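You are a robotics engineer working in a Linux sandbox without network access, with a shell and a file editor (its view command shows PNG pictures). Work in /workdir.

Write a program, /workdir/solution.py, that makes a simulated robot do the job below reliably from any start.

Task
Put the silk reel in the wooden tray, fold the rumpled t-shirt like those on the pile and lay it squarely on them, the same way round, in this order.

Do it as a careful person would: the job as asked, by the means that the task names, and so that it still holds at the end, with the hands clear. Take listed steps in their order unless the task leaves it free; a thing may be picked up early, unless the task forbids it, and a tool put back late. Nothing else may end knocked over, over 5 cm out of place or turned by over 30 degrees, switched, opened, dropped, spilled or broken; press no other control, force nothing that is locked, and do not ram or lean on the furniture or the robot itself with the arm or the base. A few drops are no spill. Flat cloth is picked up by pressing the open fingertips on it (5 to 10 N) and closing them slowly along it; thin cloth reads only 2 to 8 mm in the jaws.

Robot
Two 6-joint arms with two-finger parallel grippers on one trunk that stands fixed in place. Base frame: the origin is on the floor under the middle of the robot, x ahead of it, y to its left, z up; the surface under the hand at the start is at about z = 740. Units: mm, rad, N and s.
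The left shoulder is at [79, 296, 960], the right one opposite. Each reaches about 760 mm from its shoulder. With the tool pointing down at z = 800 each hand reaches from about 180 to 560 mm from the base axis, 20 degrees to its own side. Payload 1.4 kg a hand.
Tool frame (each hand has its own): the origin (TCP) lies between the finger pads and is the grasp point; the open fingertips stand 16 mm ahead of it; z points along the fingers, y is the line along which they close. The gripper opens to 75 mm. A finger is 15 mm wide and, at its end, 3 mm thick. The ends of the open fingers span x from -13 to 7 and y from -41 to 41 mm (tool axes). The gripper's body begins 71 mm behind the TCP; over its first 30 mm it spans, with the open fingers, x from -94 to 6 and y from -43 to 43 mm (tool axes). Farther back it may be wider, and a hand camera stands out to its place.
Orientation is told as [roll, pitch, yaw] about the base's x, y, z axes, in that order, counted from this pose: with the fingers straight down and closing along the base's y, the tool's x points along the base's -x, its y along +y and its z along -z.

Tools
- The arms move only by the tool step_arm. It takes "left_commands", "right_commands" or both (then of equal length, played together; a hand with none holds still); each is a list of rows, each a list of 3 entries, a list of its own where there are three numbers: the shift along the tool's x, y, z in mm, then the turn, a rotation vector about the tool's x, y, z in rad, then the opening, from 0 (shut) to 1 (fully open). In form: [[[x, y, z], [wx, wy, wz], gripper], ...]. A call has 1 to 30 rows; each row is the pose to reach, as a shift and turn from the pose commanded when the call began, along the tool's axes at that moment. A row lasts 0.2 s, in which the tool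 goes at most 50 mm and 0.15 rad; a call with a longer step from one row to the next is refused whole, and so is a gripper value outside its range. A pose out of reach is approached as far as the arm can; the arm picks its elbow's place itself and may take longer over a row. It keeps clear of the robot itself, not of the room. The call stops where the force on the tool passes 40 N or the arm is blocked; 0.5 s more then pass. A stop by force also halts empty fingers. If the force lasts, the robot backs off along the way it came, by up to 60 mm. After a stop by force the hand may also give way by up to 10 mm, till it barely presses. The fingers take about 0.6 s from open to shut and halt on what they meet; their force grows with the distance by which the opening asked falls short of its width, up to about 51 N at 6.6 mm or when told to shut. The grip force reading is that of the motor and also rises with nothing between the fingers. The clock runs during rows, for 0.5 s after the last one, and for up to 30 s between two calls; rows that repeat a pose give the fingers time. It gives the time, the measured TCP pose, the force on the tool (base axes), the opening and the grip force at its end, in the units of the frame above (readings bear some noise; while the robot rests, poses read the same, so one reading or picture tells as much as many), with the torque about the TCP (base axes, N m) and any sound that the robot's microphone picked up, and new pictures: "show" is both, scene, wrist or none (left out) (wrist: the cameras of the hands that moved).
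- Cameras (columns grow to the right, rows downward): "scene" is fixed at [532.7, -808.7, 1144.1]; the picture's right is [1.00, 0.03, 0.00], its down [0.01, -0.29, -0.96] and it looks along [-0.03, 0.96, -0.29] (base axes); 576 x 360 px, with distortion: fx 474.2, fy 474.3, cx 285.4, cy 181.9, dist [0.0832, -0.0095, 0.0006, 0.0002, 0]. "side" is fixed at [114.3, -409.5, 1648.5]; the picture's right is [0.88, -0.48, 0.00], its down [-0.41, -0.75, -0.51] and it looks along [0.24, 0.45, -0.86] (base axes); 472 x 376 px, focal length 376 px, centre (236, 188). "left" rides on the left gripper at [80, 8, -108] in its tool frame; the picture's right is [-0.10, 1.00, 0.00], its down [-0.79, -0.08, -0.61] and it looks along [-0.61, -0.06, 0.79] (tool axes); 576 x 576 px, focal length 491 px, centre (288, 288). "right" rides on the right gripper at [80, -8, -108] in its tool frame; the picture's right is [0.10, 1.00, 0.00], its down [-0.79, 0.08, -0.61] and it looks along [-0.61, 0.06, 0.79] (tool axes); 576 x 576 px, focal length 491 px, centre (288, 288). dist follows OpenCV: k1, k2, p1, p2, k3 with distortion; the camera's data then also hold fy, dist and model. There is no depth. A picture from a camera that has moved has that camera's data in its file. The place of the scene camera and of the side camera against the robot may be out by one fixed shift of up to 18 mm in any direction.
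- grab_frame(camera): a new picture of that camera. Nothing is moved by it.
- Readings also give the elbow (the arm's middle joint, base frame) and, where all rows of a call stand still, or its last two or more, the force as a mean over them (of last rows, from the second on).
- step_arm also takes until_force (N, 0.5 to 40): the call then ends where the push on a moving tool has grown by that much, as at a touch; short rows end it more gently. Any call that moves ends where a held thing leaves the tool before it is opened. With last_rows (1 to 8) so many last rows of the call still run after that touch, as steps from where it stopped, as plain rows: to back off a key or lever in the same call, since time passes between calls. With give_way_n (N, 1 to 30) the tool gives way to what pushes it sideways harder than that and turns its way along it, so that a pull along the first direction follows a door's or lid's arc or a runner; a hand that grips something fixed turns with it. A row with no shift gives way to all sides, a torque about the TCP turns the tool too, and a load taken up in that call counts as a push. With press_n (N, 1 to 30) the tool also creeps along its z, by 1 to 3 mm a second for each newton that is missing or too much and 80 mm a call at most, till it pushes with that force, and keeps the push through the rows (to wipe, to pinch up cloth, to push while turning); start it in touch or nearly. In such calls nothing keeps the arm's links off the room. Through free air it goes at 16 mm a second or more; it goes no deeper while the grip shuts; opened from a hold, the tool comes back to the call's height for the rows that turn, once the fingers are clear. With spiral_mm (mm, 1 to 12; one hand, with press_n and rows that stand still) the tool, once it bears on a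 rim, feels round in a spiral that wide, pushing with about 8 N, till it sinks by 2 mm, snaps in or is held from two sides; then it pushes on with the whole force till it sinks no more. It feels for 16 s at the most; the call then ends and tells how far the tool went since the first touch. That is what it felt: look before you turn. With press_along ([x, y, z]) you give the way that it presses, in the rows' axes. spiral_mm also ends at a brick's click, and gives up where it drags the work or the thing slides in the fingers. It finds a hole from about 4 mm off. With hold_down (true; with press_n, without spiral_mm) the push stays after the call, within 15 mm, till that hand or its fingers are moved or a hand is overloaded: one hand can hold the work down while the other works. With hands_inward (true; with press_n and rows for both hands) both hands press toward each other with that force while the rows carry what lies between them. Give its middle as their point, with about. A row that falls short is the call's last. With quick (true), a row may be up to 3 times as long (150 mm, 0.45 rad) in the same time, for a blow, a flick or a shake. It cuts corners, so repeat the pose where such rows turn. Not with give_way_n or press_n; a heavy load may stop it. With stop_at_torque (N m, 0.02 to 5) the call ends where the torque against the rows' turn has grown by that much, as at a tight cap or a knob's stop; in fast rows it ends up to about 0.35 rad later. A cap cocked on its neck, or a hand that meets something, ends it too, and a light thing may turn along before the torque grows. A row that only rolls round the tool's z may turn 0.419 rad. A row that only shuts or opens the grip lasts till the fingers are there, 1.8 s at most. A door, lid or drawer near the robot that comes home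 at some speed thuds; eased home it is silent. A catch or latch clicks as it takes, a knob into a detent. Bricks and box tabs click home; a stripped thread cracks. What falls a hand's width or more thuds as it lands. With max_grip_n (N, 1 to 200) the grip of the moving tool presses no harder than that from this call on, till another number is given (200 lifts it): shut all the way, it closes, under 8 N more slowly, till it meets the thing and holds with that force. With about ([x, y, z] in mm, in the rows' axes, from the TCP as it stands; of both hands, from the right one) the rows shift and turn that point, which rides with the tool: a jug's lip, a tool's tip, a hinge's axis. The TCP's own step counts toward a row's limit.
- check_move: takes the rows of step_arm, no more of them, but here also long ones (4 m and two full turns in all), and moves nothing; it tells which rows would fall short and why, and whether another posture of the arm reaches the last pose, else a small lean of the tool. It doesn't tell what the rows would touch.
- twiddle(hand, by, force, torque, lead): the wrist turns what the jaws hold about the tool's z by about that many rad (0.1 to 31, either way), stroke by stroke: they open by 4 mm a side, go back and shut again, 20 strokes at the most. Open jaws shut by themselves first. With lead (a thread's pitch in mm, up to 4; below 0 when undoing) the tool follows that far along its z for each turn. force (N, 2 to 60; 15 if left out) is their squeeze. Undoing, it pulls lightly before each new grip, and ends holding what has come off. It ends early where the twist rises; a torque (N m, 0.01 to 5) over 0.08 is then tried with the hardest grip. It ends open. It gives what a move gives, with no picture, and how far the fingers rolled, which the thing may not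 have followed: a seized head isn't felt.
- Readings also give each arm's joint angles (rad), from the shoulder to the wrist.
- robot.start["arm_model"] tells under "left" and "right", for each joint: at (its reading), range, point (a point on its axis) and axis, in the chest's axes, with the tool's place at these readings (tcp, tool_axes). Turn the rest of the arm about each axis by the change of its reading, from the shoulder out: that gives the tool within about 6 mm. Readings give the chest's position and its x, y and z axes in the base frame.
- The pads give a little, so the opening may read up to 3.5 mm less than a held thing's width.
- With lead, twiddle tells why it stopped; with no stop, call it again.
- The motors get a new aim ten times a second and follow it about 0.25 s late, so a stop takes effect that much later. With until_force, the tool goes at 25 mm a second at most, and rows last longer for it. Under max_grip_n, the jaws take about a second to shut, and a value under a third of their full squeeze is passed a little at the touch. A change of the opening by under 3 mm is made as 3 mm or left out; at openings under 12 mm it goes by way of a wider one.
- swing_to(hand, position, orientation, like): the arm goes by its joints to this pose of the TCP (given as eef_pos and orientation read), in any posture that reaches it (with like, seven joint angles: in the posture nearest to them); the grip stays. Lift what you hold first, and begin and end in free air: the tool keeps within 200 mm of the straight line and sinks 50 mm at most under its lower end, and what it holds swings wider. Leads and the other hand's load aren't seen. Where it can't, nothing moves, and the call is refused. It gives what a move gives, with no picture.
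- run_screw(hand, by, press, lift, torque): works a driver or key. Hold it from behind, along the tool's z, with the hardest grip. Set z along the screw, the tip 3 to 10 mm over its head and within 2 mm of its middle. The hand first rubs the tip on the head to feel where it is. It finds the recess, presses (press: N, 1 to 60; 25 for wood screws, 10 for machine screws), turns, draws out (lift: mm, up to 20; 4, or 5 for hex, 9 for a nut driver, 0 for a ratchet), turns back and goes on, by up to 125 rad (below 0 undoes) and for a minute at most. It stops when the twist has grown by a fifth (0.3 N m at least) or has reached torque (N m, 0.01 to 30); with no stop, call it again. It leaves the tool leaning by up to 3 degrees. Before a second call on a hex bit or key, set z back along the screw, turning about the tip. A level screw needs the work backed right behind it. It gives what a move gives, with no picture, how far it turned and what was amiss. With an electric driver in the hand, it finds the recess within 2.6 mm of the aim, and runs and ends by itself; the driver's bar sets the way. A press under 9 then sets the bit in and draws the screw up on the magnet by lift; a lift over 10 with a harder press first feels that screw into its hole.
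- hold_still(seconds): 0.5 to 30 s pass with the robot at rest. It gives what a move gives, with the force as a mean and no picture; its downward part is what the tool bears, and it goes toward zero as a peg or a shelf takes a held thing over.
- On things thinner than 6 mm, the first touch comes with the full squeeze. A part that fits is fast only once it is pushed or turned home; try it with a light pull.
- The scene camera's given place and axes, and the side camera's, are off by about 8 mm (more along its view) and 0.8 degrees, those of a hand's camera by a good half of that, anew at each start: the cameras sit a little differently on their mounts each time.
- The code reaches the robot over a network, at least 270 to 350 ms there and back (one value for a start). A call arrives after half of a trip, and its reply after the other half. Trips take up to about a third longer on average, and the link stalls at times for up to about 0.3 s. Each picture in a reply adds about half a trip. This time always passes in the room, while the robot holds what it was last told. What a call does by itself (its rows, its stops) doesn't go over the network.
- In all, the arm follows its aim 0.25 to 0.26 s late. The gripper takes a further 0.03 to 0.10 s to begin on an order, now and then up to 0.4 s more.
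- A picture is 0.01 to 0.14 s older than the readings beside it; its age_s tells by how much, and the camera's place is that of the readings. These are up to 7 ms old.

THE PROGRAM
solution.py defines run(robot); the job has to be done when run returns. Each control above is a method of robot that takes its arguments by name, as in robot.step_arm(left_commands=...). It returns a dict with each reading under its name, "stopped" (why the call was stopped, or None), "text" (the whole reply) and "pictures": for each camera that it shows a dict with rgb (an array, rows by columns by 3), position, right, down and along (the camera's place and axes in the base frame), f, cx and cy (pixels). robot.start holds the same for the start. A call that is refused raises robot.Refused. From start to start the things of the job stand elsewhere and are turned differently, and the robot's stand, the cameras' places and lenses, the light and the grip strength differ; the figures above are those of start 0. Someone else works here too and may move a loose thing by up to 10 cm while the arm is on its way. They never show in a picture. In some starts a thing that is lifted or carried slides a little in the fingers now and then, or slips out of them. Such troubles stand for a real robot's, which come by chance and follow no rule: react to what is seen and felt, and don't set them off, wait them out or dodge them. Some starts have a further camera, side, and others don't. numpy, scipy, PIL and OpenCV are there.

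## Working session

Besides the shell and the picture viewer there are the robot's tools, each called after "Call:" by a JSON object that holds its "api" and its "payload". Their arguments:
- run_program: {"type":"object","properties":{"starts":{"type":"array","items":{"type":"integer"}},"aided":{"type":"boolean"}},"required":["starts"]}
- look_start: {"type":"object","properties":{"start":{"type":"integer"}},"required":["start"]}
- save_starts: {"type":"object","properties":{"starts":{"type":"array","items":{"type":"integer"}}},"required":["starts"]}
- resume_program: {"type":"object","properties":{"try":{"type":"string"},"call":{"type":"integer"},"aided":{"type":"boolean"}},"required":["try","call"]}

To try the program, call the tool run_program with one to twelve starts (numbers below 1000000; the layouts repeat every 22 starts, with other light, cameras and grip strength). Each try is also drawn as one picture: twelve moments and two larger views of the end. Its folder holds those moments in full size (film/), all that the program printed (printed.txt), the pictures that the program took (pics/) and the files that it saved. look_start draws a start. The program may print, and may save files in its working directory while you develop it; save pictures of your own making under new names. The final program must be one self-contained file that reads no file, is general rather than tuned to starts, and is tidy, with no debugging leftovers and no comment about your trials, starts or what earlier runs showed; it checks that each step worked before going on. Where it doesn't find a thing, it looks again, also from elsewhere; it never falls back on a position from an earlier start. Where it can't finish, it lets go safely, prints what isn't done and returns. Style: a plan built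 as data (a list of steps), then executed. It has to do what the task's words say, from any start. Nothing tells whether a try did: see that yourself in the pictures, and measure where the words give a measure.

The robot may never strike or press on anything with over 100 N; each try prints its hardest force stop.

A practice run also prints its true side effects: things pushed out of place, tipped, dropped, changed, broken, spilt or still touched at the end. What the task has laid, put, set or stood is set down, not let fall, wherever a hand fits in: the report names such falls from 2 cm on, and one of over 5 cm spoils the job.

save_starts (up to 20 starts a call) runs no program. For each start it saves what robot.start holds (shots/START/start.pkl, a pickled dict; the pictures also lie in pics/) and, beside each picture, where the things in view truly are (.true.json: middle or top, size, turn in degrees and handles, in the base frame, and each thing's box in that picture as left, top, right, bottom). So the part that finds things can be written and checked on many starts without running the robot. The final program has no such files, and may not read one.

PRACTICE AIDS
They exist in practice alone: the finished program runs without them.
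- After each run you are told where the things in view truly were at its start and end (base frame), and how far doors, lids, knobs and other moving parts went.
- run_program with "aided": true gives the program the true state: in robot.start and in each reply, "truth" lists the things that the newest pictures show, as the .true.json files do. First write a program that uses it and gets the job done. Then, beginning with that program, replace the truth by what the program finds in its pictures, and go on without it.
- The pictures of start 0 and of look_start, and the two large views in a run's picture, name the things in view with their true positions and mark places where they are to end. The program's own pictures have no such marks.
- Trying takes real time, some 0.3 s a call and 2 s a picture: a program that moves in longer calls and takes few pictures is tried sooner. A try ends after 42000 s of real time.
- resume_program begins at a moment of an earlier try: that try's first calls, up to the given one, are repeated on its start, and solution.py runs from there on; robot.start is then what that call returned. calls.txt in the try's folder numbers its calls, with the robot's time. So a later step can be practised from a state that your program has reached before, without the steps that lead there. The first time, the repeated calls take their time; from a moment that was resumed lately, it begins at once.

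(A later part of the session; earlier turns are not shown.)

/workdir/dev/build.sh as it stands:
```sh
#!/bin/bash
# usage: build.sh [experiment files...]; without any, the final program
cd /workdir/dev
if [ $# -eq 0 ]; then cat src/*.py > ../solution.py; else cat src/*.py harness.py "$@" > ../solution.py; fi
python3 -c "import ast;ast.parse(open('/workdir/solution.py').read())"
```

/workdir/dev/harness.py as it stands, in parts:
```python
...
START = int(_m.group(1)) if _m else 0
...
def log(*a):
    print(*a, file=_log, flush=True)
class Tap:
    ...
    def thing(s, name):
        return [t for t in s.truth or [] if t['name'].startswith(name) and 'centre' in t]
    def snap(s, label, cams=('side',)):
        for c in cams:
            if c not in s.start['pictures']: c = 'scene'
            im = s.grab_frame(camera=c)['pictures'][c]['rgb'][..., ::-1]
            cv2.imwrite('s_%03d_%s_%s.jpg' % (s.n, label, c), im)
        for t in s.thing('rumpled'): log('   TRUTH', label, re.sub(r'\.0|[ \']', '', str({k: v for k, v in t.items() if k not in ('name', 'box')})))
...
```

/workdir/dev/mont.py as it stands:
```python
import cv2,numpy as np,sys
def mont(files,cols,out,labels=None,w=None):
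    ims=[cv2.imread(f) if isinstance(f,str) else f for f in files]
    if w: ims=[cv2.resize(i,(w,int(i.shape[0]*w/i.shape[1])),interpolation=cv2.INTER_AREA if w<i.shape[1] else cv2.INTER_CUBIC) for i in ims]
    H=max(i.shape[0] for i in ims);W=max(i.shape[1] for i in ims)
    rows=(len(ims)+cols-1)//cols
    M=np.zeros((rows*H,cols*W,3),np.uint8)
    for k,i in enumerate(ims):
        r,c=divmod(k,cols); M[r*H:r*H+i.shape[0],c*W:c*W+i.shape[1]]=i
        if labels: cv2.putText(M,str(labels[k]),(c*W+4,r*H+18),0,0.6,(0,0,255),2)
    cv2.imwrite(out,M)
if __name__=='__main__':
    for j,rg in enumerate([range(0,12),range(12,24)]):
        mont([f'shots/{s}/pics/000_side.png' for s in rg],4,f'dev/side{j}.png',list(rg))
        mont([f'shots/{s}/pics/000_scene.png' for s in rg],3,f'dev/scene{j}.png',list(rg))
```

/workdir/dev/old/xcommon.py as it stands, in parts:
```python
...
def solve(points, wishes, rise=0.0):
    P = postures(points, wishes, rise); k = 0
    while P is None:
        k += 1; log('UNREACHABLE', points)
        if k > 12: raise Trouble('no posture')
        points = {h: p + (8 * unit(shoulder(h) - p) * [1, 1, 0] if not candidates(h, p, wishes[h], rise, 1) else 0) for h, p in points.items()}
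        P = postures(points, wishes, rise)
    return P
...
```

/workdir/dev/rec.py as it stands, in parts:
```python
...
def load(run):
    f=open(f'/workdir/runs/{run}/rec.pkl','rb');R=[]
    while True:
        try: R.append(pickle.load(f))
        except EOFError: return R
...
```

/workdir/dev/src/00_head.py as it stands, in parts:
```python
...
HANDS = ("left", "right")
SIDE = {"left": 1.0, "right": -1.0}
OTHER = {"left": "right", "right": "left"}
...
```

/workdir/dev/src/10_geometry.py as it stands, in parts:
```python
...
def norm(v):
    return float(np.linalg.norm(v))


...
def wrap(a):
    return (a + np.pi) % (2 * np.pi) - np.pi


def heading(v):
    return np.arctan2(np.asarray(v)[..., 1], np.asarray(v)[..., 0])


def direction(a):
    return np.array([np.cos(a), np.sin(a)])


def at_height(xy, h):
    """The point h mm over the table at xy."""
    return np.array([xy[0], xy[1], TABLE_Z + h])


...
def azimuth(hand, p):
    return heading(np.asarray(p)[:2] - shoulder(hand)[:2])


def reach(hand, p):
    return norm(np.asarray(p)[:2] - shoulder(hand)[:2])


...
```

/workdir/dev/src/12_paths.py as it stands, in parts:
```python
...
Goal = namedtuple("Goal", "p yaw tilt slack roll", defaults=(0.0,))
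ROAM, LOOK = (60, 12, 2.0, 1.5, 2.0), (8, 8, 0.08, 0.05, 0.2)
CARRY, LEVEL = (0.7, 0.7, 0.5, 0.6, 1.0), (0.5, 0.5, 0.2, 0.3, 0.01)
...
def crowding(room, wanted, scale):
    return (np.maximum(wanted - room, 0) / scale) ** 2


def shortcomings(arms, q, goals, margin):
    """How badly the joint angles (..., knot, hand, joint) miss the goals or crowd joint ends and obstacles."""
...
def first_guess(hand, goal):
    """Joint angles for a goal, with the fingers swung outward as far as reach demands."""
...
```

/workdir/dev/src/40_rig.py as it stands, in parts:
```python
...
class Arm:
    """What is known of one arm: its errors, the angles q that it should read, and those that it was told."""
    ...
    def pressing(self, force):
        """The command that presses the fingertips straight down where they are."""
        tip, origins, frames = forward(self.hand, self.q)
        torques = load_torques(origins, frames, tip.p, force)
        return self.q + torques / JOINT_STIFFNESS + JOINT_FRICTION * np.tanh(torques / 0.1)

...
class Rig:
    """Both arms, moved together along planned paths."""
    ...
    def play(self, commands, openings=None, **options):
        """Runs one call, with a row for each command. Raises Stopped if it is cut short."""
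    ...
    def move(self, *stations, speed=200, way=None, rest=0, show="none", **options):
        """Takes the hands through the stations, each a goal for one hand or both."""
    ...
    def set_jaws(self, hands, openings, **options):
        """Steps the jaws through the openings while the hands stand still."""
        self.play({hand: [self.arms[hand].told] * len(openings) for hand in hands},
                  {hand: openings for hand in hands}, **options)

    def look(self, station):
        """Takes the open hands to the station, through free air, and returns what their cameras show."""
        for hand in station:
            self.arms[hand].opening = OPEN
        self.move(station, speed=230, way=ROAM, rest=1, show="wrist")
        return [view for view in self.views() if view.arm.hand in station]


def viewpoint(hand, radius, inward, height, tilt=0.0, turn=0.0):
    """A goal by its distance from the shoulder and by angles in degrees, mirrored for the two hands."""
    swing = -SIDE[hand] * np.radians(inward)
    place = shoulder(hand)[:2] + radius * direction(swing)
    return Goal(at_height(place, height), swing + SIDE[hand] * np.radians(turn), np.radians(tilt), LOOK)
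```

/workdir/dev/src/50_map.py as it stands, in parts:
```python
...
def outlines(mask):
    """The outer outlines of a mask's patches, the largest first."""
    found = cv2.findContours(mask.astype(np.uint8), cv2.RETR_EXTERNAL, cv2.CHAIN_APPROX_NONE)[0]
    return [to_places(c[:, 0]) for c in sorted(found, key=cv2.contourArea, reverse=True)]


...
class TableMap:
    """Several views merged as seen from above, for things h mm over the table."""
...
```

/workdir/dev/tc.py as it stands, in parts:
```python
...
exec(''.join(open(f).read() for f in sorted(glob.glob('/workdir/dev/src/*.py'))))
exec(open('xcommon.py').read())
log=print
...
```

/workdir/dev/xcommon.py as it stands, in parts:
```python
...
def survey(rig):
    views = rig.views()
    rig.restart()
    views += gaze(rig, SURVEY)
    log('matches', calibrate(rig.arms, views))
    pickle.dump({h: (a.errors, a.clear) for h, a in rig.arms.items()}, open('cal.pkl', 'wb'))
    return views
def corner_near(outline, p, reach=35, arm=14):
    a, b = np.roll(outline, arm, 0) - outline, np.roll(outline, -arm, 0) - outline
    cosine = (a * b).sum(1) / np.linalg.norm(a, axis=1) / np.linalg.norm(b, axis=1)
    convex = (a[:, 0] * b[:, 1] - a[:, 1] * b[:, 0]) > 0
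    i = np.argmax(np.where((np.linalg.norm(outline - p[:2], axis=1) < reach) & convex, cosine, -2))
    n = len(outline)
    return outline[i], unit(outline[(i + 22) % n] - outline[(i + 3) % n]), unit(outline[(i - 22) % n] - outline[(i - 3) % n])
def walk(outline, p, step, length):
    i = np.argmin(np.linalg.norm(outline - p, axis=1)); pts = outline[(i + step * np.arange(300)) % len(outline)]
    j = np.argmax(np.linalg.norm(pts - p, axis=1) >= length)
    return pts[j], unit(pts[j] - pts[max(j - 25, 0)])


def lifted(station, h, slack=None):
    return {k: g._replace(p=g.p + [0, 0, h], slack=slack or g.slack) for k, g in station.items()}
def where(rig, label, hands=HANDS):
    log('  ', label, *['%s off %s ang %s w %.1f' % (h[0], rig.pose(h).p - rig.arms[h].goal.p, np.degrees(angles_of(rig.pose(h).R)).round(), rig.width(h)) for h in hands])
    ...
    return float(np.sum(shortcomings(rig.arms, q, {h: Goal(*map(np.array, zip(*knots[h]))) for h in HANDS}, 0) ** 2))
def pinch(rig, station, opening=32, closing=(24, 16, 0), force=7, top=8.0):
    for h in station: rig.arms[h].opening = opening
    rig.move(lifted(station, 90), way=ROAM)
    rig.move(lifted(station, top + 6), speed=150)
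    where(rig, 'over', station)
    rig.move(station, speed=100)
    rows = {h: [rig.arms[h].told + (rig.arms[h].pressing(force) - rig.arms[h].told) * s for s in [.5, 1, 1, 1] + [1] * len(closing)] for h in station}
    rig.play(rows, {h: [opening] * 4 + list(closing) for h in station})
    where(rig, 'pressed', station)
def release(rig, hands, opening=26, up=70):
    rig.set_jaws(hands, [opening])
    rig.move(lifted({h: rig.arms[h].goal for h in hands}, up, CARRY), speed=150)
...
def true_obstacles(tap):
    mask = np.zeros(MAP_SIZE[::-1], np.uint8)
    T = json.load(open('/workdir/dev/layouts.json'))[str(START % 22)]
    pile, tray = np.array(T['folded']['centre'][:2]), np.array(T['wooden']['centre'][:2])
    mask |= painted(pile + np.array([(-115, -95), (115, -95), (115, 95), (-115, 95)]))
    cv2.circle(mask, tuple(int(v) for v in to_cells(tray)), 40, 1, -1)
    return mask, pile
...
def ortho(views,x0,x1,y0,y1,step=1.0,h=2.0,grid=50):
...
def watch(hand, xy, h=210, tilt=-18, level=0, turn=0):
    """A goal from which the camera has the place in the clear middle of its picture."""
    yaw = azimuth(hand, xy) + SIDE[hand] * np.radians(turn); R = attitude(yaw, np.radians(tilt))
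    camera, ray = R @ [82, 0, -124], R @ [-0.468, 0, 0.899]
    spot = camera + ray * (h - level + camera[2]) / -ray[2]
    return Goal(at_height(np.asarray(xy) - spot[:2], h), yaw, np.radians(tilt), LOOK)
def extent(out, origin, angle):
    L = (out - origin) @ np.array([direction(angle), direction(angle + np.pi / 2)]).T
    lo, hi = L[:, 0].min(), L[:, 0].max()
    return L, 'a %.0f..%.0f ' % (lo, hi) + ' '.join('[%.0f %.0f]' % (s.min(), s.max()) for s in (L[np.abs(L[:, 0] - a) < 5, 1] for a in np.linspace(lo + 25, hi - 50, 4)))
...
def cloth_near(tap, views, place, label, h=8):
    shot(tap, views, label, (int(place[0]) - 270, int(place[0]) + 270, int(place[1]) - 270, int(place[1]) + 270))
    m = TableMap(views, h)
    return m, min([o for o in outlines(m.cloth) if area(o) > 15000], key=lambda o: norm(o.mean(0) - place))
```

View /workdir/dev/t.png

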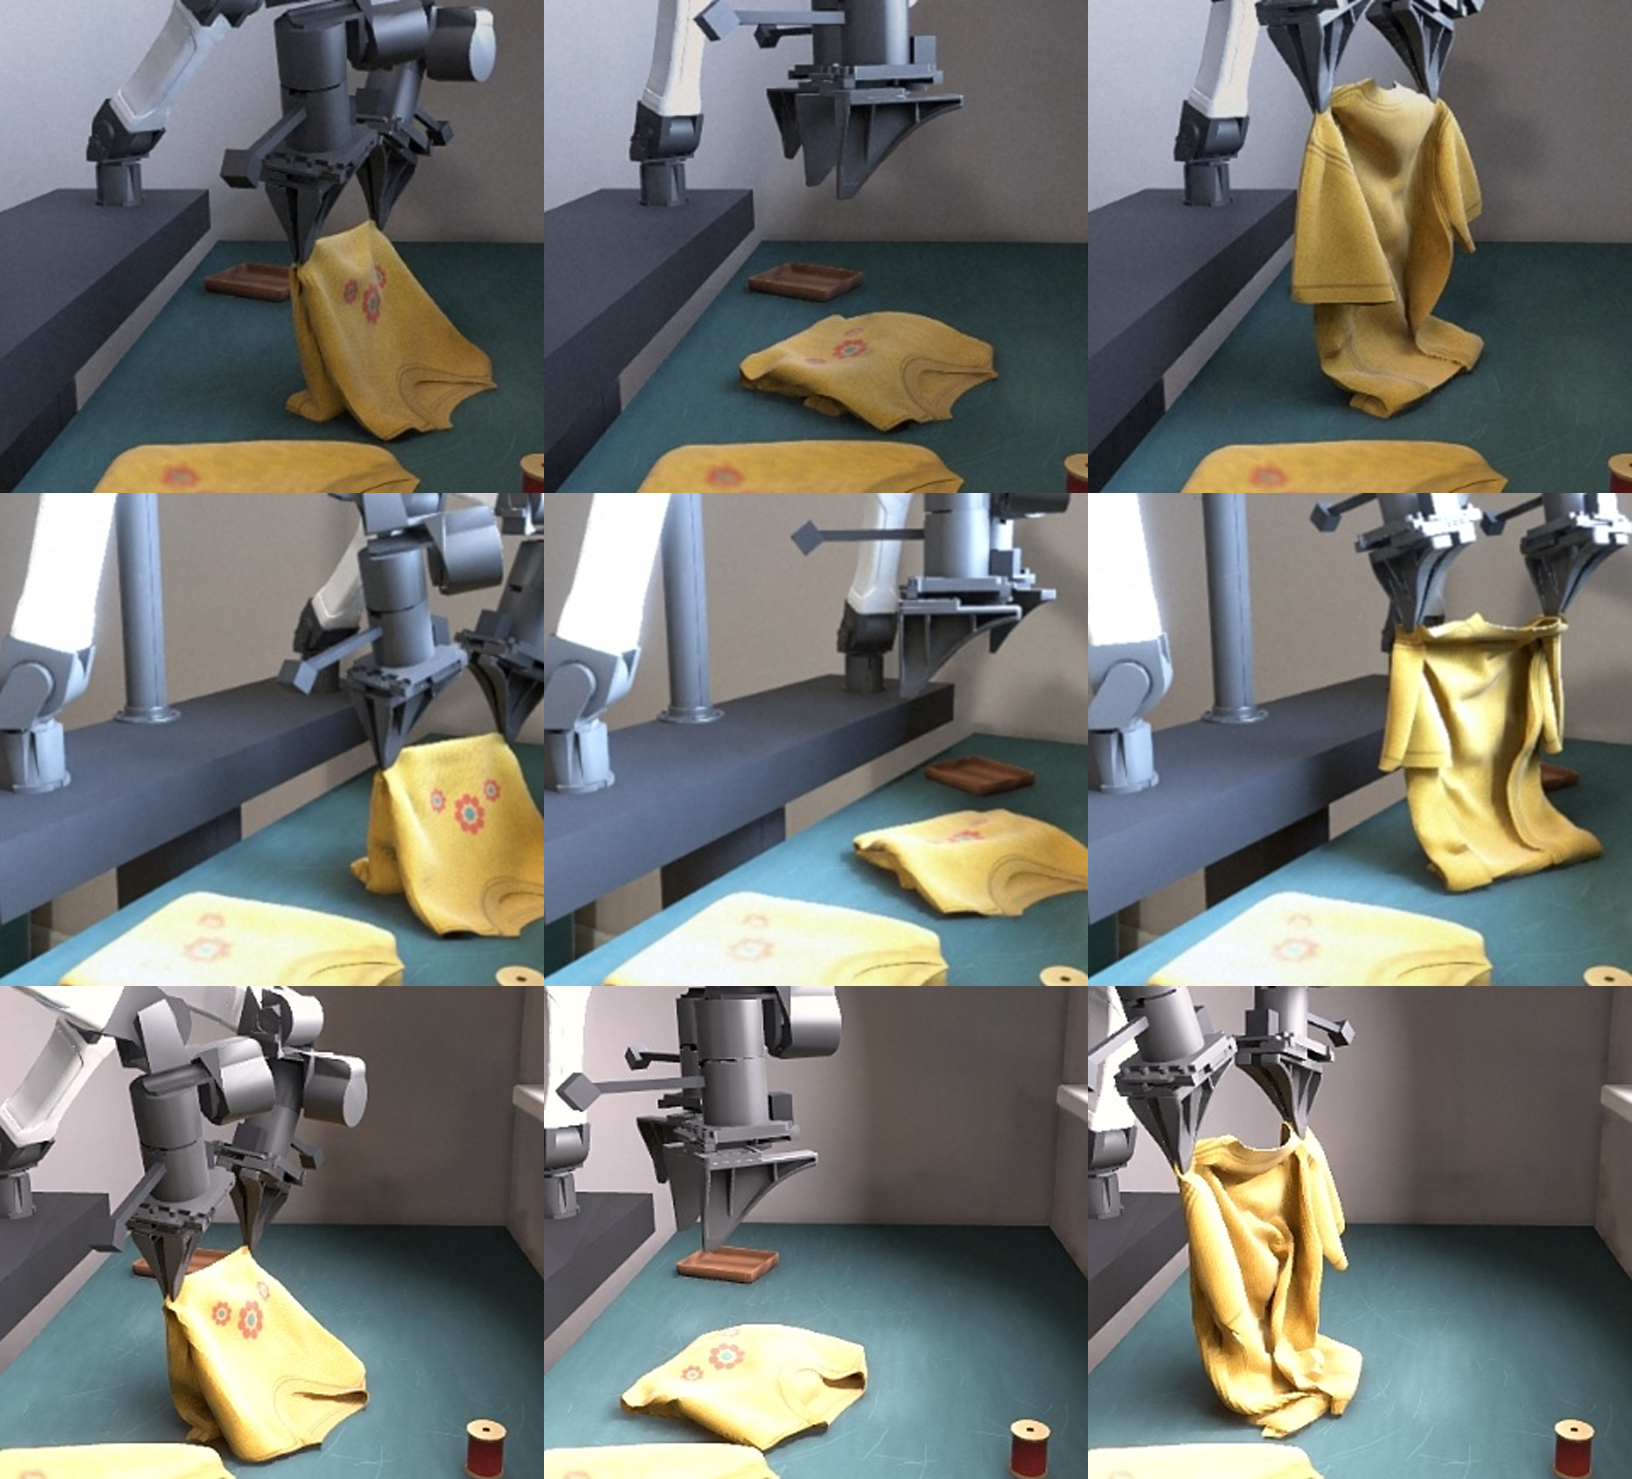

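```bash
cd /workdir/dev && cat >> src/12_paths.py <<'E'


def strains(arms, stations):
    """For each of many stations, how badly the best posture of both arms meets it."""
    goals = {hand: Goal(*map(np.array, zip(*(station[hand] for station in stations)))) for hand in HANDS}
    q = np.array([[first_guess(hand, station[hand]) for hand in HANDS] for station in stations])
    nudges, damping = 1e-5 * np.eye(13, 12, k=-1).reshape(13, 1, 2, 6), np.full(len(q), 30.0)
    best = np.sum(shortcomings(arms, q, goals, 0) ** 2, axis=1)
    for _ in range(14):
        misses = shortcomings(arms, q + nudges, goals, 0)
        slopes = (misses[1:] - misses[0]).swapaxes(0, 1) / 1e-5
        curvature = slopes @ slopes.swapaxes(1, 2) + damping[:, None, None] * np.eye(12)
        trial = q - np.linalg.solve(curvature, slopes @ misses[0][..., None]).reshape(q.shape)
        cost = np.sum(shortcomings(arms, trial, goals, 0) ** 2, axis=1)
        better = cost < best
        q[better], best[better] = trial[better], cost[better]
        damping *= np.where(better, 0.4, 8)
    return best
E
cat > tgeo.py <<'E'
from rec import *
import json
L=json.load(open('layouts.json'))
arms={h:Arm(h,np.array([0,0,1.5,1.4,0,0]),75) for h in HANDS}
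FREE=(1.5,1.5,9,0.6,1.0);LEV=(1.5,1.5,9,0.4,0.03)
def G(hand,c,phi,a,u,h,yaw,slack):
    p=c+a*direction(phi)+u*direction(phi+np.pi/2);az=azimuth(hand,p)
    y=phi+yaw; y=az+wrap(2*(y-az))/2
    return Goal(at_height(p,h),y,0,slack[:2]+(0.3,)+slack[3:])
cands=[(np.radians(phi),np.array([x,y],float)) for phi in (-180,-165,-150,-135,-120,-105,-90,-75,75,90,105,120,135,150,165) for x in range(360,561,40) for y in range(-160,161,40)]
keys={'A0':((186,-275,345,0),(-186,-200,330,0),FREE),'A1':((186,88,8,0),(-186,88,8,0),FREE),'B0':((70,-230,0,0),(-205,-142,0,0),LEV),'B1':((70,40,20,0),(-205,-45,15,0),FREE),
'C0':((-205,-80,0,np.pi/2),(-205,80,0,np.pi/2),LEV),'C1':((190,-80,15,np.pi/2),(190,80,15,np.pi/2),LEV)}
S={};t=time.time()
for k,(p,q,sl) in keys.items():
    for first in HANDS:
        st=[{first:G(first,c,phi,*p,sl),OTHER[first]:G(OTHER[first],c,phi,*q,sl)} for phi,c in cands]
        S[k,first]=np.concatenate([strains(arms,st[i:i+200]) for i in range(0,len(st),200)])
print(time.time()-t)
pickle.dump((cands,S),open('geo.pkl','wb'))
E
python3 tgeo.py
cat > tgeo2.py <<'E'
from rec import *
import json
L=json.load(open('layouts.json'));cands,S=pickle.load(open('geo.pkl','rb'))
foot=np.array([(225,95),(100,95),(0,95),(-100,95),(-225,95),(-225,0),(-225,-160),(-100,-160),(10,-195),(92,-258),(175,-140),(225,-57),(225,0)])
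for n in range(22):
    T=L[str(n)];pile=np.array(T['folded']['centre'][:2]);tray=np.array(T['wooden']['centre'][:2]);edge=150 if pile[0]<360 else 200
    res=[]
    for i,(phi,c) in enumerate(cands):
        P=c+foot@[direction(phi),direction(phi+np.pi/2)]
        d=np.abs(P-pile)-[115,95];dp=(np.linalg.norm(np.maximum(d,0),axis=1)+np.minimum(d.max(1),0)).min();dt=np.linalg.norm(P-tray,axis=1).min()-80;de=P[:,0].min()-edge
        sh='right' if phi<0 else 'left'
        B=min(HANDS,key=lambda h:S['B0',h][i]+S['B1',h][i]);C=min(HANDS,key=lambda h:S['C0',h][i]+S['C1',h][i])
        parts=[S['A0',sh][i],S['A1',sh][i],S['B0',B][i],S['B1',B][i],S['C0',C][i],S['C1',C][i],S['C1','left'][i]]
        res.append((sum(parts)+crowding(dp,25,8)+crowding(dt,20,8)+crowding(de,25,8),np.degrees(phi),c,B,C,np.round(parts),round(dp),round(dt),round(de)))
    for sg in (-1,1):
        r=min([r for r in res if r[1]*sg>0],key=lambda r:r[0]);print(n,pile,tray,'%.0f %.0f'%r[:2],*r[2:])
E
python3 tgeo2.py
```

```text
33.29257535934448
0 [ 338. -267.] [285. 405.] 25 -75 [480.  80.] right right [ 1.  0.  0.  0.  3. 11.  9.] 36 70 105
0 [ 338. -267.] [285. 405.] 37 105 [440.  80.] left left [ 6.  0. 10.  0. 11.  4.  4.] 10 52 140
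1 [ 338. -217.] [288. 479.] 29 -75 [480. 120.] right right [ 1.  1.  0.  1.  7. 10.  9.] 32 104 105
1 [ 338. -217.] [288. 479.] 41 120 [440.  40.] left left [ 5.  0. 12.  0. 18.  2.  2.] 17 153 95
2 [ 338. -267.] [375. 512.] 25 -75 [480.  80.] right right [ 1.  0.  0.  0.  3. 11.  9.] 36 140 105
2 [ 338. -267.] [375. 512.] 37 105 [440.  80.] left left [ 6.  0. 10.  0. 11.  4.  4.] 10 129 140
3 [ 338. -367.] [260. 352.] 25 -75 [480.  80.] right right [ 1.  0.  0.  0.  3. 11.  9.] 124 16 105
3 [ 338. -367.] [260. 352.] 24 105 [360.   0.] left left [ 3.  0.  0.  0. 10.  5.  5.] 30 61 60
4 [ 338. -267.] [341. 524.] 25 -75 [480.  80.] right right [ 1.  0.  0.  0.  3. 11.  9.] 36 161 105
4 [ 338. -267.] [341. 524.] 37 105 [440.  80.] left left [ 6.  0. 10.  0. 11.  4.  4.] 10 150 140
5 [ 338. -267.] [353. 463.] 25 -75 [480.  80.] right right [ 1.  0.  0.  0.  3. 11.  9.] 36 99 105
5 [ 338. -267.] [353. 463.] 37 105 [440.  80.] left left [ 6.  0. 10.  0. 11.  4.  4.] 10 88 140
6 [ 338. -267.] [370. 437.] 25 -75 [480.  80.] right right [ 1.  0.  0.  0.  3. 11.  9.] 36 69 105
6 [ 338. -267.] [370. 437.] 37 105 [440.  80.] left left [ 6.  0. 10.  0. 11.  4.  4.] 10 60 140
7 [ 338. -267.] [265. 396.] 25 -75 [480.  80.] right right [ 1.  0.  0.  0.  3. 11.  9.] 36 60 105
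7 [ 338. -267.] [265. 396.] 37 105 [440.  80.] left left [ 6.  0. 10.  0. 11.  4.  4.] 10 46 140
8 [ 338. -217.] [375. 476.] 29 -75 [480. 120.] right right [ 1.  1.  0.  1.  7. 10.  9.] 32 66 105
8 [ 338. -217.] [375. 476.] 41 120 [440.  40.] left left [ 5.  0. 12.  0. 18.  2.  2.] 17 133 95
9 [ 338. -417.] [340. 280.] 23 -135 [440. -80.] right left [ 1.  1.  0.  0. 14.  3.  3.] 16 90 43
9 [ 338. -417.] [340. 280.] 29 105 [360. -40.] left left [ 3.  0.  1.  0. 16.  4.  4.] 40 10 60
10 [ 338. -267.] [352. 465.] 25 -75 [480.  80.] right right [ 1.  0.  0.  0.  3. 11.  9.] 36 102 105
10 [ 338. -267.] [352. 465.] 37 105 [440.  80.] left left [ 6.  0. 10.  0. 11.  4.  4.] 10 90 140
11 [ 338. -217.] [365. 481.] 29 -75 [480. 120.] right right [ 1.  1.  0.  1.  7. 10.  9.] 32 74 105
11 [ 338. -217.] [365. 481.] 41 120 [440.  40.] left left [ 5.  0. 12.  0. 18.  2.  2.] 17 138 95
12 [ 338. -317.] [360. 470.] 25 -75 [480.  80.] right right [ 1.  0.  0.  0.  3. 11.  9.] 76 103 105
12 [ 338. -317.] [360. 470.] 31 120 [400.  40.] left left [ 4.  0.  7.  0. 11.  4.  4.] 20 128 55
13 [ 388. -467.] [361. 220.] 24 -135 [ 480. -120.] right left [ 1.  2.  0.  0. 18.  1.  1.] 26 94 33
13 [ 388. -467.] [361. 220.] 41 105 [440.  80.] left left [ 6.  0. 10.  0. 11.  4.  4.] 210 -2 90
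14 [ 338. -317.] [392. 457.] 25 -75 [480.  80.] right right [ 1.  0.  0.  0.  3. 11.  9.] 76 82 105
14 [ 338. -317.] [392. 457.] 31 120 [400.  40.] left left [ 4.  0.  7.  0. 11.  4.  4.] 20 120 55
15 [ 338. -367.] [266. 271.] 35 -135 [440. -40.] right left [ 1.  1.  0.  0. 21.  3.  3.] 6 103 43
15 [ 338. -367.] [266. 271.] 32 105 [400.   0.] left left [ 4.  0.  3.  0. 14.  2.  2.] 30 0 100
16 [ 338. -417.] [349. 303.] 23 -135 [440. -80.] right left [ 1.  1.  0.  0. 14.  3.  3.] 16 96 43
16 [ 338. -417.] [349. 303.] 27 105 [360. -40.] left left [ 3.  0.  1.  0. 16.  4.  4.] 40 31 60
17 [ 388. -367.] [341. 375.] 25 -75 [480.  80.] right right [ 1.  0.  0.  0.  3. 11.  9.] 120 32 55
17 [ 388. -367.] [341. 375.] 25 105 [400.   0.] left left [ 4.  0.  3.  0. 14.  2.  2.] 30 73 50
18 [ 388. -417.] [355. 319.] 27 -75 [480.  40.] right right [ 1.  0.  0.  0.  2. 14.  8.] 130 11 55
18 [ 388. -417.] [355. 319.] 26 105 [400.   0.] left left [ 4.  0.  3.  0. 14.  2.  2.] 80 16 50
19 [ 388. -217.] [401. 534.] 31 -120 [ 480. -160.] right left [ 1.  2.  0.  0. 10.  3.  3.] 2 342 11
19 [ 388. -217.] [401. 534.] 49 105 [440. 120.] left left [ 6.  0. 11.  0. 11.  6.  6.] 0 105 90
20 [ 388. -417.] [333. 214.] 33 -75 [480.  80.] right right [ 1.  0.  0.  0.  3. 11.  9.] 170 -2 55
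20 [ 388. -417.] [333. 214.] 50 90 [400. -80.] left right [ 4.  0.  7.  0.  7. 15.  6.] 17 -6 105
21 [ 388. -467.] [424. 320.] 24 -135 [ 480. -120.] right left [ 1.  2.  0.  0. 18.  1.  1.] 26 116 33
21 [ 388. -467.] [424. 320.] 26 105 [400.   0.] left left [ 4.  0.  3.  0. 14.  2.  2.] 130 12 50
```

```bash
cd /workdir/dev && python3 - <<'E'
import json
L=json.load(open('layouts.json'))
for n in range(22): print(n,L[str(n)]['silk']['centre'][:2],end=' | ')
s=open('xcommon.py').read()
a=s.index('def pinch(');b=s.index('def release(')
s=s[:a]+'''def pinch(rig, station, opening=32, closing=(24, 16, 0), force=7, top=8.0, label='pressed'):
    for h in station: rig.arms[h].opening = opening
    rig.move(lifted(station, 90), way=ROAM)
    rig.move(lifted(station, top + 6), speed=150)
    rig.move(station, speed=100)
    rows = {h: [rig.arms[h].told + (rig.arms[h].pressing(force) - rig.arms[h].told) * s for s in [.5, 1, 1]] for h in station}
    rig.play(rows)
    where(rig, 'touch ' + label, station)
    rig.set_jaws(station, list(closing))
    where(rig, label, station)
'''+s[b:]
open('xcommon.py','w').write(s)
E
cat > exp10.py <<'E'
PLACES = {9: (-135, (440, -80)), 4: (-80, (470, 70))}
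# B inset, C (closing angle from along towards outward, inset), hem short of collar tips, D (angle, inset, opening)
VARIANTS = {9: (14, (90, 8), 25, (0, 4, 32)), 31: (22, (45, 10), 40, (0, 0, 36)), 53: (8, (90, 16), 25, (90, 8, 36)), 75: (14, (90, 2), 40, (45, 8, 36)), 97: (22, (45, 4), 50, (0, 0, 44)), 119: (14, (90, 22), 25, (0, 12, 44)),
            4: (14, (0, 8), 25, (0, 8, 36)), 26: (22, (0, 16), 40, (0, 0, 32)), 48: (8, (0, 2), 15, (0, 10, 44)), 70: (14, (0, 22), 50, (0, 0, 44)), 92: (22, (45, 16), 25, (45, 14, 44))}
class Frame:
    def __init__(s, c, phi): s.c, s.phi = np.array(c, float), phi; s.M = np.array([direction(phi), direction(phi + np.pi / 2)])
    def at(s, a, u): return s.c + np.array([a, u]) @ s.M
    def of(s, p): return (np.asarray(p)[..., :2] - s.c) @ s.M.T
def facing(hand, xy, closing):
    """The yaw nearest to the arm's own heading at which the jaws close along a direction."""
    az = azimuth(hand, xy); return az + wrap(2 * (closing - np.pi / 2 - az)) / 2
def fold_over(rig, station, normal, line, opening, h_end, rise=.65, speed=110):
    stations = []
    for s in np.linspace(0, np.pi, 7)[1:]:
        st = {}
        for k, g in station.items():
            rho = line - g.p[:2] @ normal; r = rho - opening / 2
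            shift = rho - r * np.cos(s) - 10 * s / np.pi
            st[k] = g._replace(p=at_height(g.p[:2] + shift * normal, rise * r * np.sin(s) + 8 + (h_end - 8) * s / np.pi), slack=CARRY)
        stations.append(st)
    rig.move(lifted(station, 16, CARRY), *stations, speed=speed); where(rig, 'folded')
def let_go(rig, hands, normal, sweep=30):
    rig.set_jaws(hands, [28])
    st = {k: rig.arms[k].goal._replace(p=rig.arms[k].goal.p + [*(normal * sweep), 6]) for k in hands}
    rig.move(st, lifted(st, 70), speed=120)
def both_watch(rig, F, a, b):
    pa, pb = F.at(*a), F.at(*b)
    if pa[1] < pb[1]: pa, pb = pb, pa
    return rig.look({k: watch(k, p, tilt=float(np.clip((reach(k, p) - 520) / 8, -18, 12))) for k, p in (('left', pa), ('right', pb))})
def corner_goal(hand, F, corner, ends, sides, angle, inset, opening):
    """A pinch at a corner; ends and sides are the outward signs along and across."""
    t = np.radians(angle); out = np.array([ends * np.cos(t), sides * np.sin(t)])
    off = {0: (inset, 12), 90: (14, inset), 45: (inset * .7 + 5, inset * .7 + 5)}[angle]
    xy = F.at(corner[0] - ends * off[0], corner[1] - sides * off[1])
    return Goal(at_height(xy, 0), facing(hand, xy, heading(out @ F.M)), 0.1, LEVEL)
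def run(robot):
    tap = Tap(robot); rig = Rig(tap); binset, (cang, cinset), short, (dang, dinset, dopen) = VARIANTS[START]; log(VARIANTS[START])
    phi, c = PLACES[START % 22]; F = Frame(c, np.radians(phi)); along, across = F.M; pu, span = 102, 372
    T = tap.thing('rumpled')[0]; c = np.array(T['own_corners'])
    obstacles, pile = true_obstacles(tap)
    views = survey(rig); m = TableMap(views)
    out = min(outlines(m.cloth)[:2], key=lambda o: norm(o.mean(0) - T['centre'][:2]))
    tipc, e1, e2 = corner_near(out, c[2])
    edge, _ = walk(out, tipc, 1 if e1[0] > e2[0] else -1, 192 - (pu - 92) * 1.1)
    axis = heading(edge - tipc) - np.radians(57.7)
    p, hem, seam = corner_near(out, c[1])
    if hem[0] > seam[0]: hem, seam = seam, hem
    station = {'right': Goal(at_height(edge - 18 * direction(axis), 0), axis, 0, LEVEL), 'left': Goal(at_height(p + (156 - pu) * hem + 35 * seam, 0), heading(seam), 0, LEVEL)}
    pinch(rig, station, label='A')
    def line(G, u, h, s=span, lag=0): return {'right': Goal(at_height(G.at(s / 2, u), h), G.phi, 0, CARRY), 'left': Goal(at_height(G.at(-s / 2, u + lag), h), G.phi, 0, CARRY)}
    mid = (station['left'].p + station['right'].p)[:2] / 2; phi0 = heading(station['right'].p - station['left'].p); hang = F.at(0, -255)
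    turn = [line(Frame(mid + (hang - mid) * s + [60 * np.sin(np.pi * s), 0], phi0 + (F.phi - phi0) * s), 0, h, span - 10) for s, h in ((0.05, 270), (.2, 375), (.4, 375), (.6, 375), (.8, 375), (1, 375))]
    rig.move(lifted(station, 110, CARRY), *turn, rest=3, speed=160); where(rig, 'hang'); tap.snap('hang', ('scene',))
    rig.move(line(F, -255, 350), line(F, -190, 290), line(F, -70, 190), line(F, 30, 90), line(F, 75, 28), line(F, 88, 8), speed=120); where(rig, 'down')
    release(rig, HANDS)
    views = both_watch(rig, F, (110, -90), (-120, -40)); m, out = cloth_near(tap, views, F.c, 'a', 4); tap.snap('a', ('scene',))
    L, text = extent(out, F.c, F.phi); log('laid', text)
    c = F.of(tap.thing('rumpled')[0]['own_corners']); log('corners', c.ravel(), 'neck', F.of(tap.thing('rumpled')[0]['neck']))
    edge = np.polyfit(*L[(L[:, 1] > 55) & (np.abs(L[:, 0]) < 170)].T, 1); log('edge', edge * [100, 1])
    F = Frame(F.at(0, edge[1] - 92), F.phi + edge[0]); along, across = F.M
    c = F.of(tap.thing('rumpled')[0]['own_corners'])
    spots = {'right': F.at(*(c[3] + [3, 8 + binset])), 'left': F.at(*(c[0] + [18, binset]))}
    station = {k: Goal(at_height(xy, 0), facing(k, xy, F.phi + np.pi / 2), 0, LEVEL) for k, xy in spots.items()}
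    pinch(rig, station, label='B')
    fold_over(rig, station, across, F.at(0, -92) @ across, 32, 16); tap.snap('b0', ('scene',))
    let_go(rig, HANDS, across)
    views = both_watch(rig, F, (110, 0), (-130, 0)); m, out = cloth_near(tap, views, F.c, 'b', 6); tap.snap('b', ('scene',))
    L, text = extent(out, F.c, F.phi); log('strip', text)
    hem = np.median(L[(L[:, 0] < L[:, 0].min() + 25) & (np.abs(L[:, 1]) < 60), 0]); top = L[:, 0].max()
    sel = L[np.abs(L[:, 0] - hem - 28) < 10, 1]; station = {}
    for k, u in (('left', sel.min()), ('right', sel.max())):
        end = L[np.abs(L[:, 1] - u - SIDE[k] * 18) < 5, 0].min()
        station[k] = corner_goal(k, F, (end, u), -1, -SIDE[k], cang, cinset, 32)
    pinch(rig, station, label='C', top=12)
    fold_over(rig, station, along, F.at((hem + top - short) / 2, 0) @ along, 32 if cang < 60 else 0, 22); tap.snap('c0', ('scene',))
    let_go(rig, HANDS, along, 22)
    views = both_watch(rig, F, (130, 60), (90, -60)) if phi < -100 else both_watch(rig, F, (170, 0), (0, 0))
    m, out = cloth_near(tap, views, F.at(110, 0), 'c', 10); tap.snap('c', ('scene',))
    L, text = extent(out, F.c, F.phi); log('half', text)
    sel = L[np.abs(L[:, 0] - L[:, 0].max() + 60) < 12, 1]; u0 = (sel.min() + sel.max()) / 2; station = {}
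    fold = np.median(L[(L[:, 0] < L[:, 0].min() + 25) & (np.abs(L[:, 1] - u0) < 60), 0])
    for k, u in (('left', sel.min()), ('right', sel.max())):
        end = L[np.abs(L[:, 1] - u - SIDE[k] * 16) < 4, 0].max()
        station[k] = corner_goal(k, F, (end - max(short - 25, 0), u), 1, -SIDE[k], dang, dinset, dopen)
    pinch(rig, station, dopen, (32, 24, 16, 0) if dopen > 40 else (24, 16, 0), 9, top=20, label='D')
    rel = {k: F.of(station[k].p) - [fold, u0] for k in HANDS}; log('held', rel)
    length = np.mean([r[0] for r in rel.values()]); c1 = F.at(fold + length, u0); goal = np.pi * np.sign(phi)
    def hold(c, t, h): return {k: Goal(at_height(Frame(c, t).at(rel[k][0] - length, rel[k][1]), h), station[k].yaw - F.phi + t, .2, CARRY) for k in HANDS}
    rig.move(hold(c1 - 10 * along, F.phi, 60), hold(c1 - 80 * along, F.phi, 170), hold(c1 - 130 * along, F.phi, length + 70), speed=120, rest=1); where(rig, 'hang'); tap.snap('d0', ('scene',))
    x0 = pile[0] - 114; length2 = length - (dopen / 2 if dang < 60 else 0)
    rig.move(hold((c1 - 130 * along + [x0 + 60, pile[1]]) / 2, goal, length + 70), hold(np.array([x0 + 5, pile[1]]), goal, length + 70), speed=150, rest=3); where(rig, 'over'); tap.snap('d1', ('scene',))
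    rig.move(*[hold(np.array([x0 + x, pile[1]]), goal, 42 + h) for x, h in ((5, length2 - 8), (.3 * length2, .85 * length2), (.7 * length2, .55 * length2), (.95 * length2, .25 * length2), (length2, 24))], speed=100); where(rig, 'laid')
    tap.snap('d2', ('scene',))
    let_go(rig, HANDS, np.array([1., 0]), 25)
    views = rig.look({'left': viewpoint('left', 300, 0, 240), 'right': watch('right', pile, 240, -18, 50)})
    cv2.imwrite('o_999_end.jpg', ortho(views[1:], int(pile[0]) - 200, int(pile[0]) + 200, int(pile[1]) - 200, int(pile[1]) + 200, h=52, grid=0)); tap.snap('end', ('scene', 'side'))
_run = run
def run(robot):
    import traceback
    try: _run(robot)
    except Exception: log(traceback.format_exc()[-600:])
E
./build.sh xcommon.py exp10.py && for s in 9 4; do python3 fake.py $s 2>&1 | tail -3; grep -vE 'step_arm|grab_frame|TRUTH' /tmp/dry_start$s/log.txt | cut -c1-200; done
```

```text
0 [666.0, -145.0] | 1 [574.0, -149.0] | 2 [514.0, -280.0] | 3 [546.0, -187.0] | 4 [546.0, -260.0] | 5 [602.0, -231.0] | 6 [617.0, -86.0] | 7 [533.0, -244.0] | 8 [541.0, -316.0] | 9 [542.0, -431.0] | 10 [544.0, -71.0] | 11 [650.0, 27.0] | 12 [583.0, -178.0] | 13 [580.0, -335.0] | 14 [536.0, -225.0] | 15 [532.0, -309.0] | 16 [577.0, -325.0] | 17 [583.0, -304.0] | 18 [581.0, -379.0] | 19 [572.0, -228.0] | 20 [573.0, -294.0] | 21 [589.0, -356.0] | (14, (90, 8), 25, (0, 4, 32))
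1 swing_to real 0 t 0.0   
2 swing_to real 0 t 0.0   
matches 999
   touch A r off [-12.5  -7.8 -29.5] ang [-10.  -1.] w 32.0 l off [  5.3   5.4 -27.5] ang [-24. -14.] w 32.0
   A r off [-12.5  -7.8 -29.5] ang [-10.  -1.] w 3.0 l off [  5.3   5.4 -27.5] ang [-24. -14.] w 3.0
   hang l off [-0.5 -0.2 -5.3] ang [-132.  -15.] w 3.0 r off [-2.4  2.6 -0.1] ang [-154.  -25.] w 3.0
   down l off [-0.7 -3.4 -4.5] ang [-140.   -7.] w 3.0 r off [ 2.6 -2.7 -2.8] ang [-119.   -7.] w 3.0
laid a -156..212 [-206 17] [-243 82] [-266 105] [-205 89]
corners [ -36.1 -248.2  209.3 -176.8  152.7  113.1 -161.2 -192.3] neck [-102.5   38.9]
edge [11.5 86.5]
   touch B r off [-26.3 -34.4 -49. ] ang [68. 19.] w 32.0 l off [-15.3   5.1 -16.8] ang [-131.   -7.] w 32.0
   B r off [-26.3 -34.4 -49. ] ang [68. 19.] w 3.0 l off [-15.3   5.1 -16.8] ang [-131.   -7.] w 3.0
   folded l off [ 2.  -0.1 -3.8] ang [-126.   28.] w 3.0 r off [-0.5 -0.7 -4. ] ang [57. 27.] w 3.0
strip a -170..184 [-163 -15] [-173 89] [-185 99] [-194 101]
   touch C l off [-15.5  10.8 -20.8] ang [52.  3.] w 32.0 r off [-28.5 -18.9 -41.6] ang [51. 12.] w 32.0
   C l off [-15.5  10.8 -20.8] ang [52.  3.] w 3.0 r off [-28.5 -18.9 -41.6] ang [51. 12.] w 3.0
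   folded l off [-1.4 -3.2 -3.2] ang [48. -4.] w 3.0 r off [-2.6 -3.9 -5.7] ang [50. -6.] w 3.0
half a -144..185 [-62 42] [-142 92] [-179 99] [-216 100]
   touch D l off [  8.2  13.1 -34.7] ang [ -8. -15.] w 32.0 r off [  0.2 -11.5 -29.4] ang [-48. -17.] w 32.0
   D l off [  8.2  13.1 -34.7] ang [ -8. -15.] w 3.0 r off [  0.2 -11.5 -29.4] ang [-48. -17.] w 3.0
held {'left': array([ 315. , -145.5]), 'right': array([314.2, 145.5])}
   hang l off [0.5 4.2 6. ] ang [-38.  31.] w 3.0 r off [-0.1  0.8  8.9] ang [-37.  30.] w 3.0
   over l off [-2.5 -4.2 -2.9] ang [-90.  59.] w 3.0 r off [ 0.4 -5.1 -0.6] ang [-94.  31.] w 3.0
   laid l off [ 2.8  1.2 -4. ] ang [-88.  59.] w 3.0 r off [ 2.5 -0.1 -4.2] ang [-90.  14.] w 3.0
(14, (0, 8), 25, (0, 8, 36))
1 swing_to real 0 t 0.0   
2 swing_to real 0 t 0.0   
matches 999
   touch A r off [-32.5 -18.4 -45.5] ang [-2. 17.] w 32.0 l off [ -3.6   7.5 -14.9] ang [-21.  -2.] w 32.0
   A r off [-32.5 -18.4 -45.5] ang [-2. 17.] w 3.0 l off [ -3.6   7.5 -14.9] ang [-21.  -2.] w 3.0
   hang l off [-3.6  1.4 -1.6] ang [-74.  36.] w 3.0 r off [-4.8  0.1 -0.3] ang [-75. -12.] w 3.0
   down l off [ 2.2  0.5 -4.1] ang [-80.   2.] w 3.0 r off [ 2.8 -2.7 -4.5] ang [-83.  -1.] w 3.0
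laid a -248..194 [-20 53] [-170 117] [-202 116] [-98 20]
corners [-223.   -89.6  -23.7 -249.7  181.3  -37.  -249.    44.9] neck [-25.9 129.5]
edge [ -8.3 105.4]
^^^^^^^^^^^^^^^^^^^^^^^^^
  File "solution.py", line 572, in play
                 ~~~~~~~~~~~~~~~~~~~^^^^^^^^^^^
  File "solution.py", line 710, in call
    t = time.time(); r = getattr(s.r, name)(**k); s.n += 1
                         ~~~~~~~~~~~~~~~~~~^^^^^
    w=Rot.from_rotvec([[0,0,0]]+[x[1] for x in rows]);assert (w[:-1].inv()*w[1:]).magnitude().max()<=.15,'turn'
                                                             ^^^^^^^^^^^^^^^^^^^^^^^^^^^^^^^^^^^^^^^^^^^
AssertionError: turn
```

```bash
cd /workdir/dev && sed -i 's/for s in \[.5, 1, 1\]\]/for s in [.34, .67, 1, 1]]/' xcommon.py && ./build.sh xcommon.py exp10.py && for s in 4; do python3 fake.py $s 2>&1 | tail -3; grep -vE 'step_arm|grab_frame|TRUTH' /tmp/dry_start$s/log.txt | cut -c1-200 | tail -8; done
```

```text
                 ~~~~~~~~~~~~~~~~~~~^^^^^^^^^^^
  File "solution.py", line 710, in call
    t = time.time(); r = getattr(s.r, name)(**k); s.n += 1
                         ~~~~~~~~~~~~~~~~~~^^^^^
    w=Rot.from_rotvec([[0,0,0]]+[x[1] for x in rows]);assert (w[:-1].inv()*w[1:]).magnitude().max()<=.15,'turn'
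                                                             ^^^^^^^^^^^^^^^^^^^^^^^^^^^^^^^^^^^^^^^^^^^
AssertionError: turn
```

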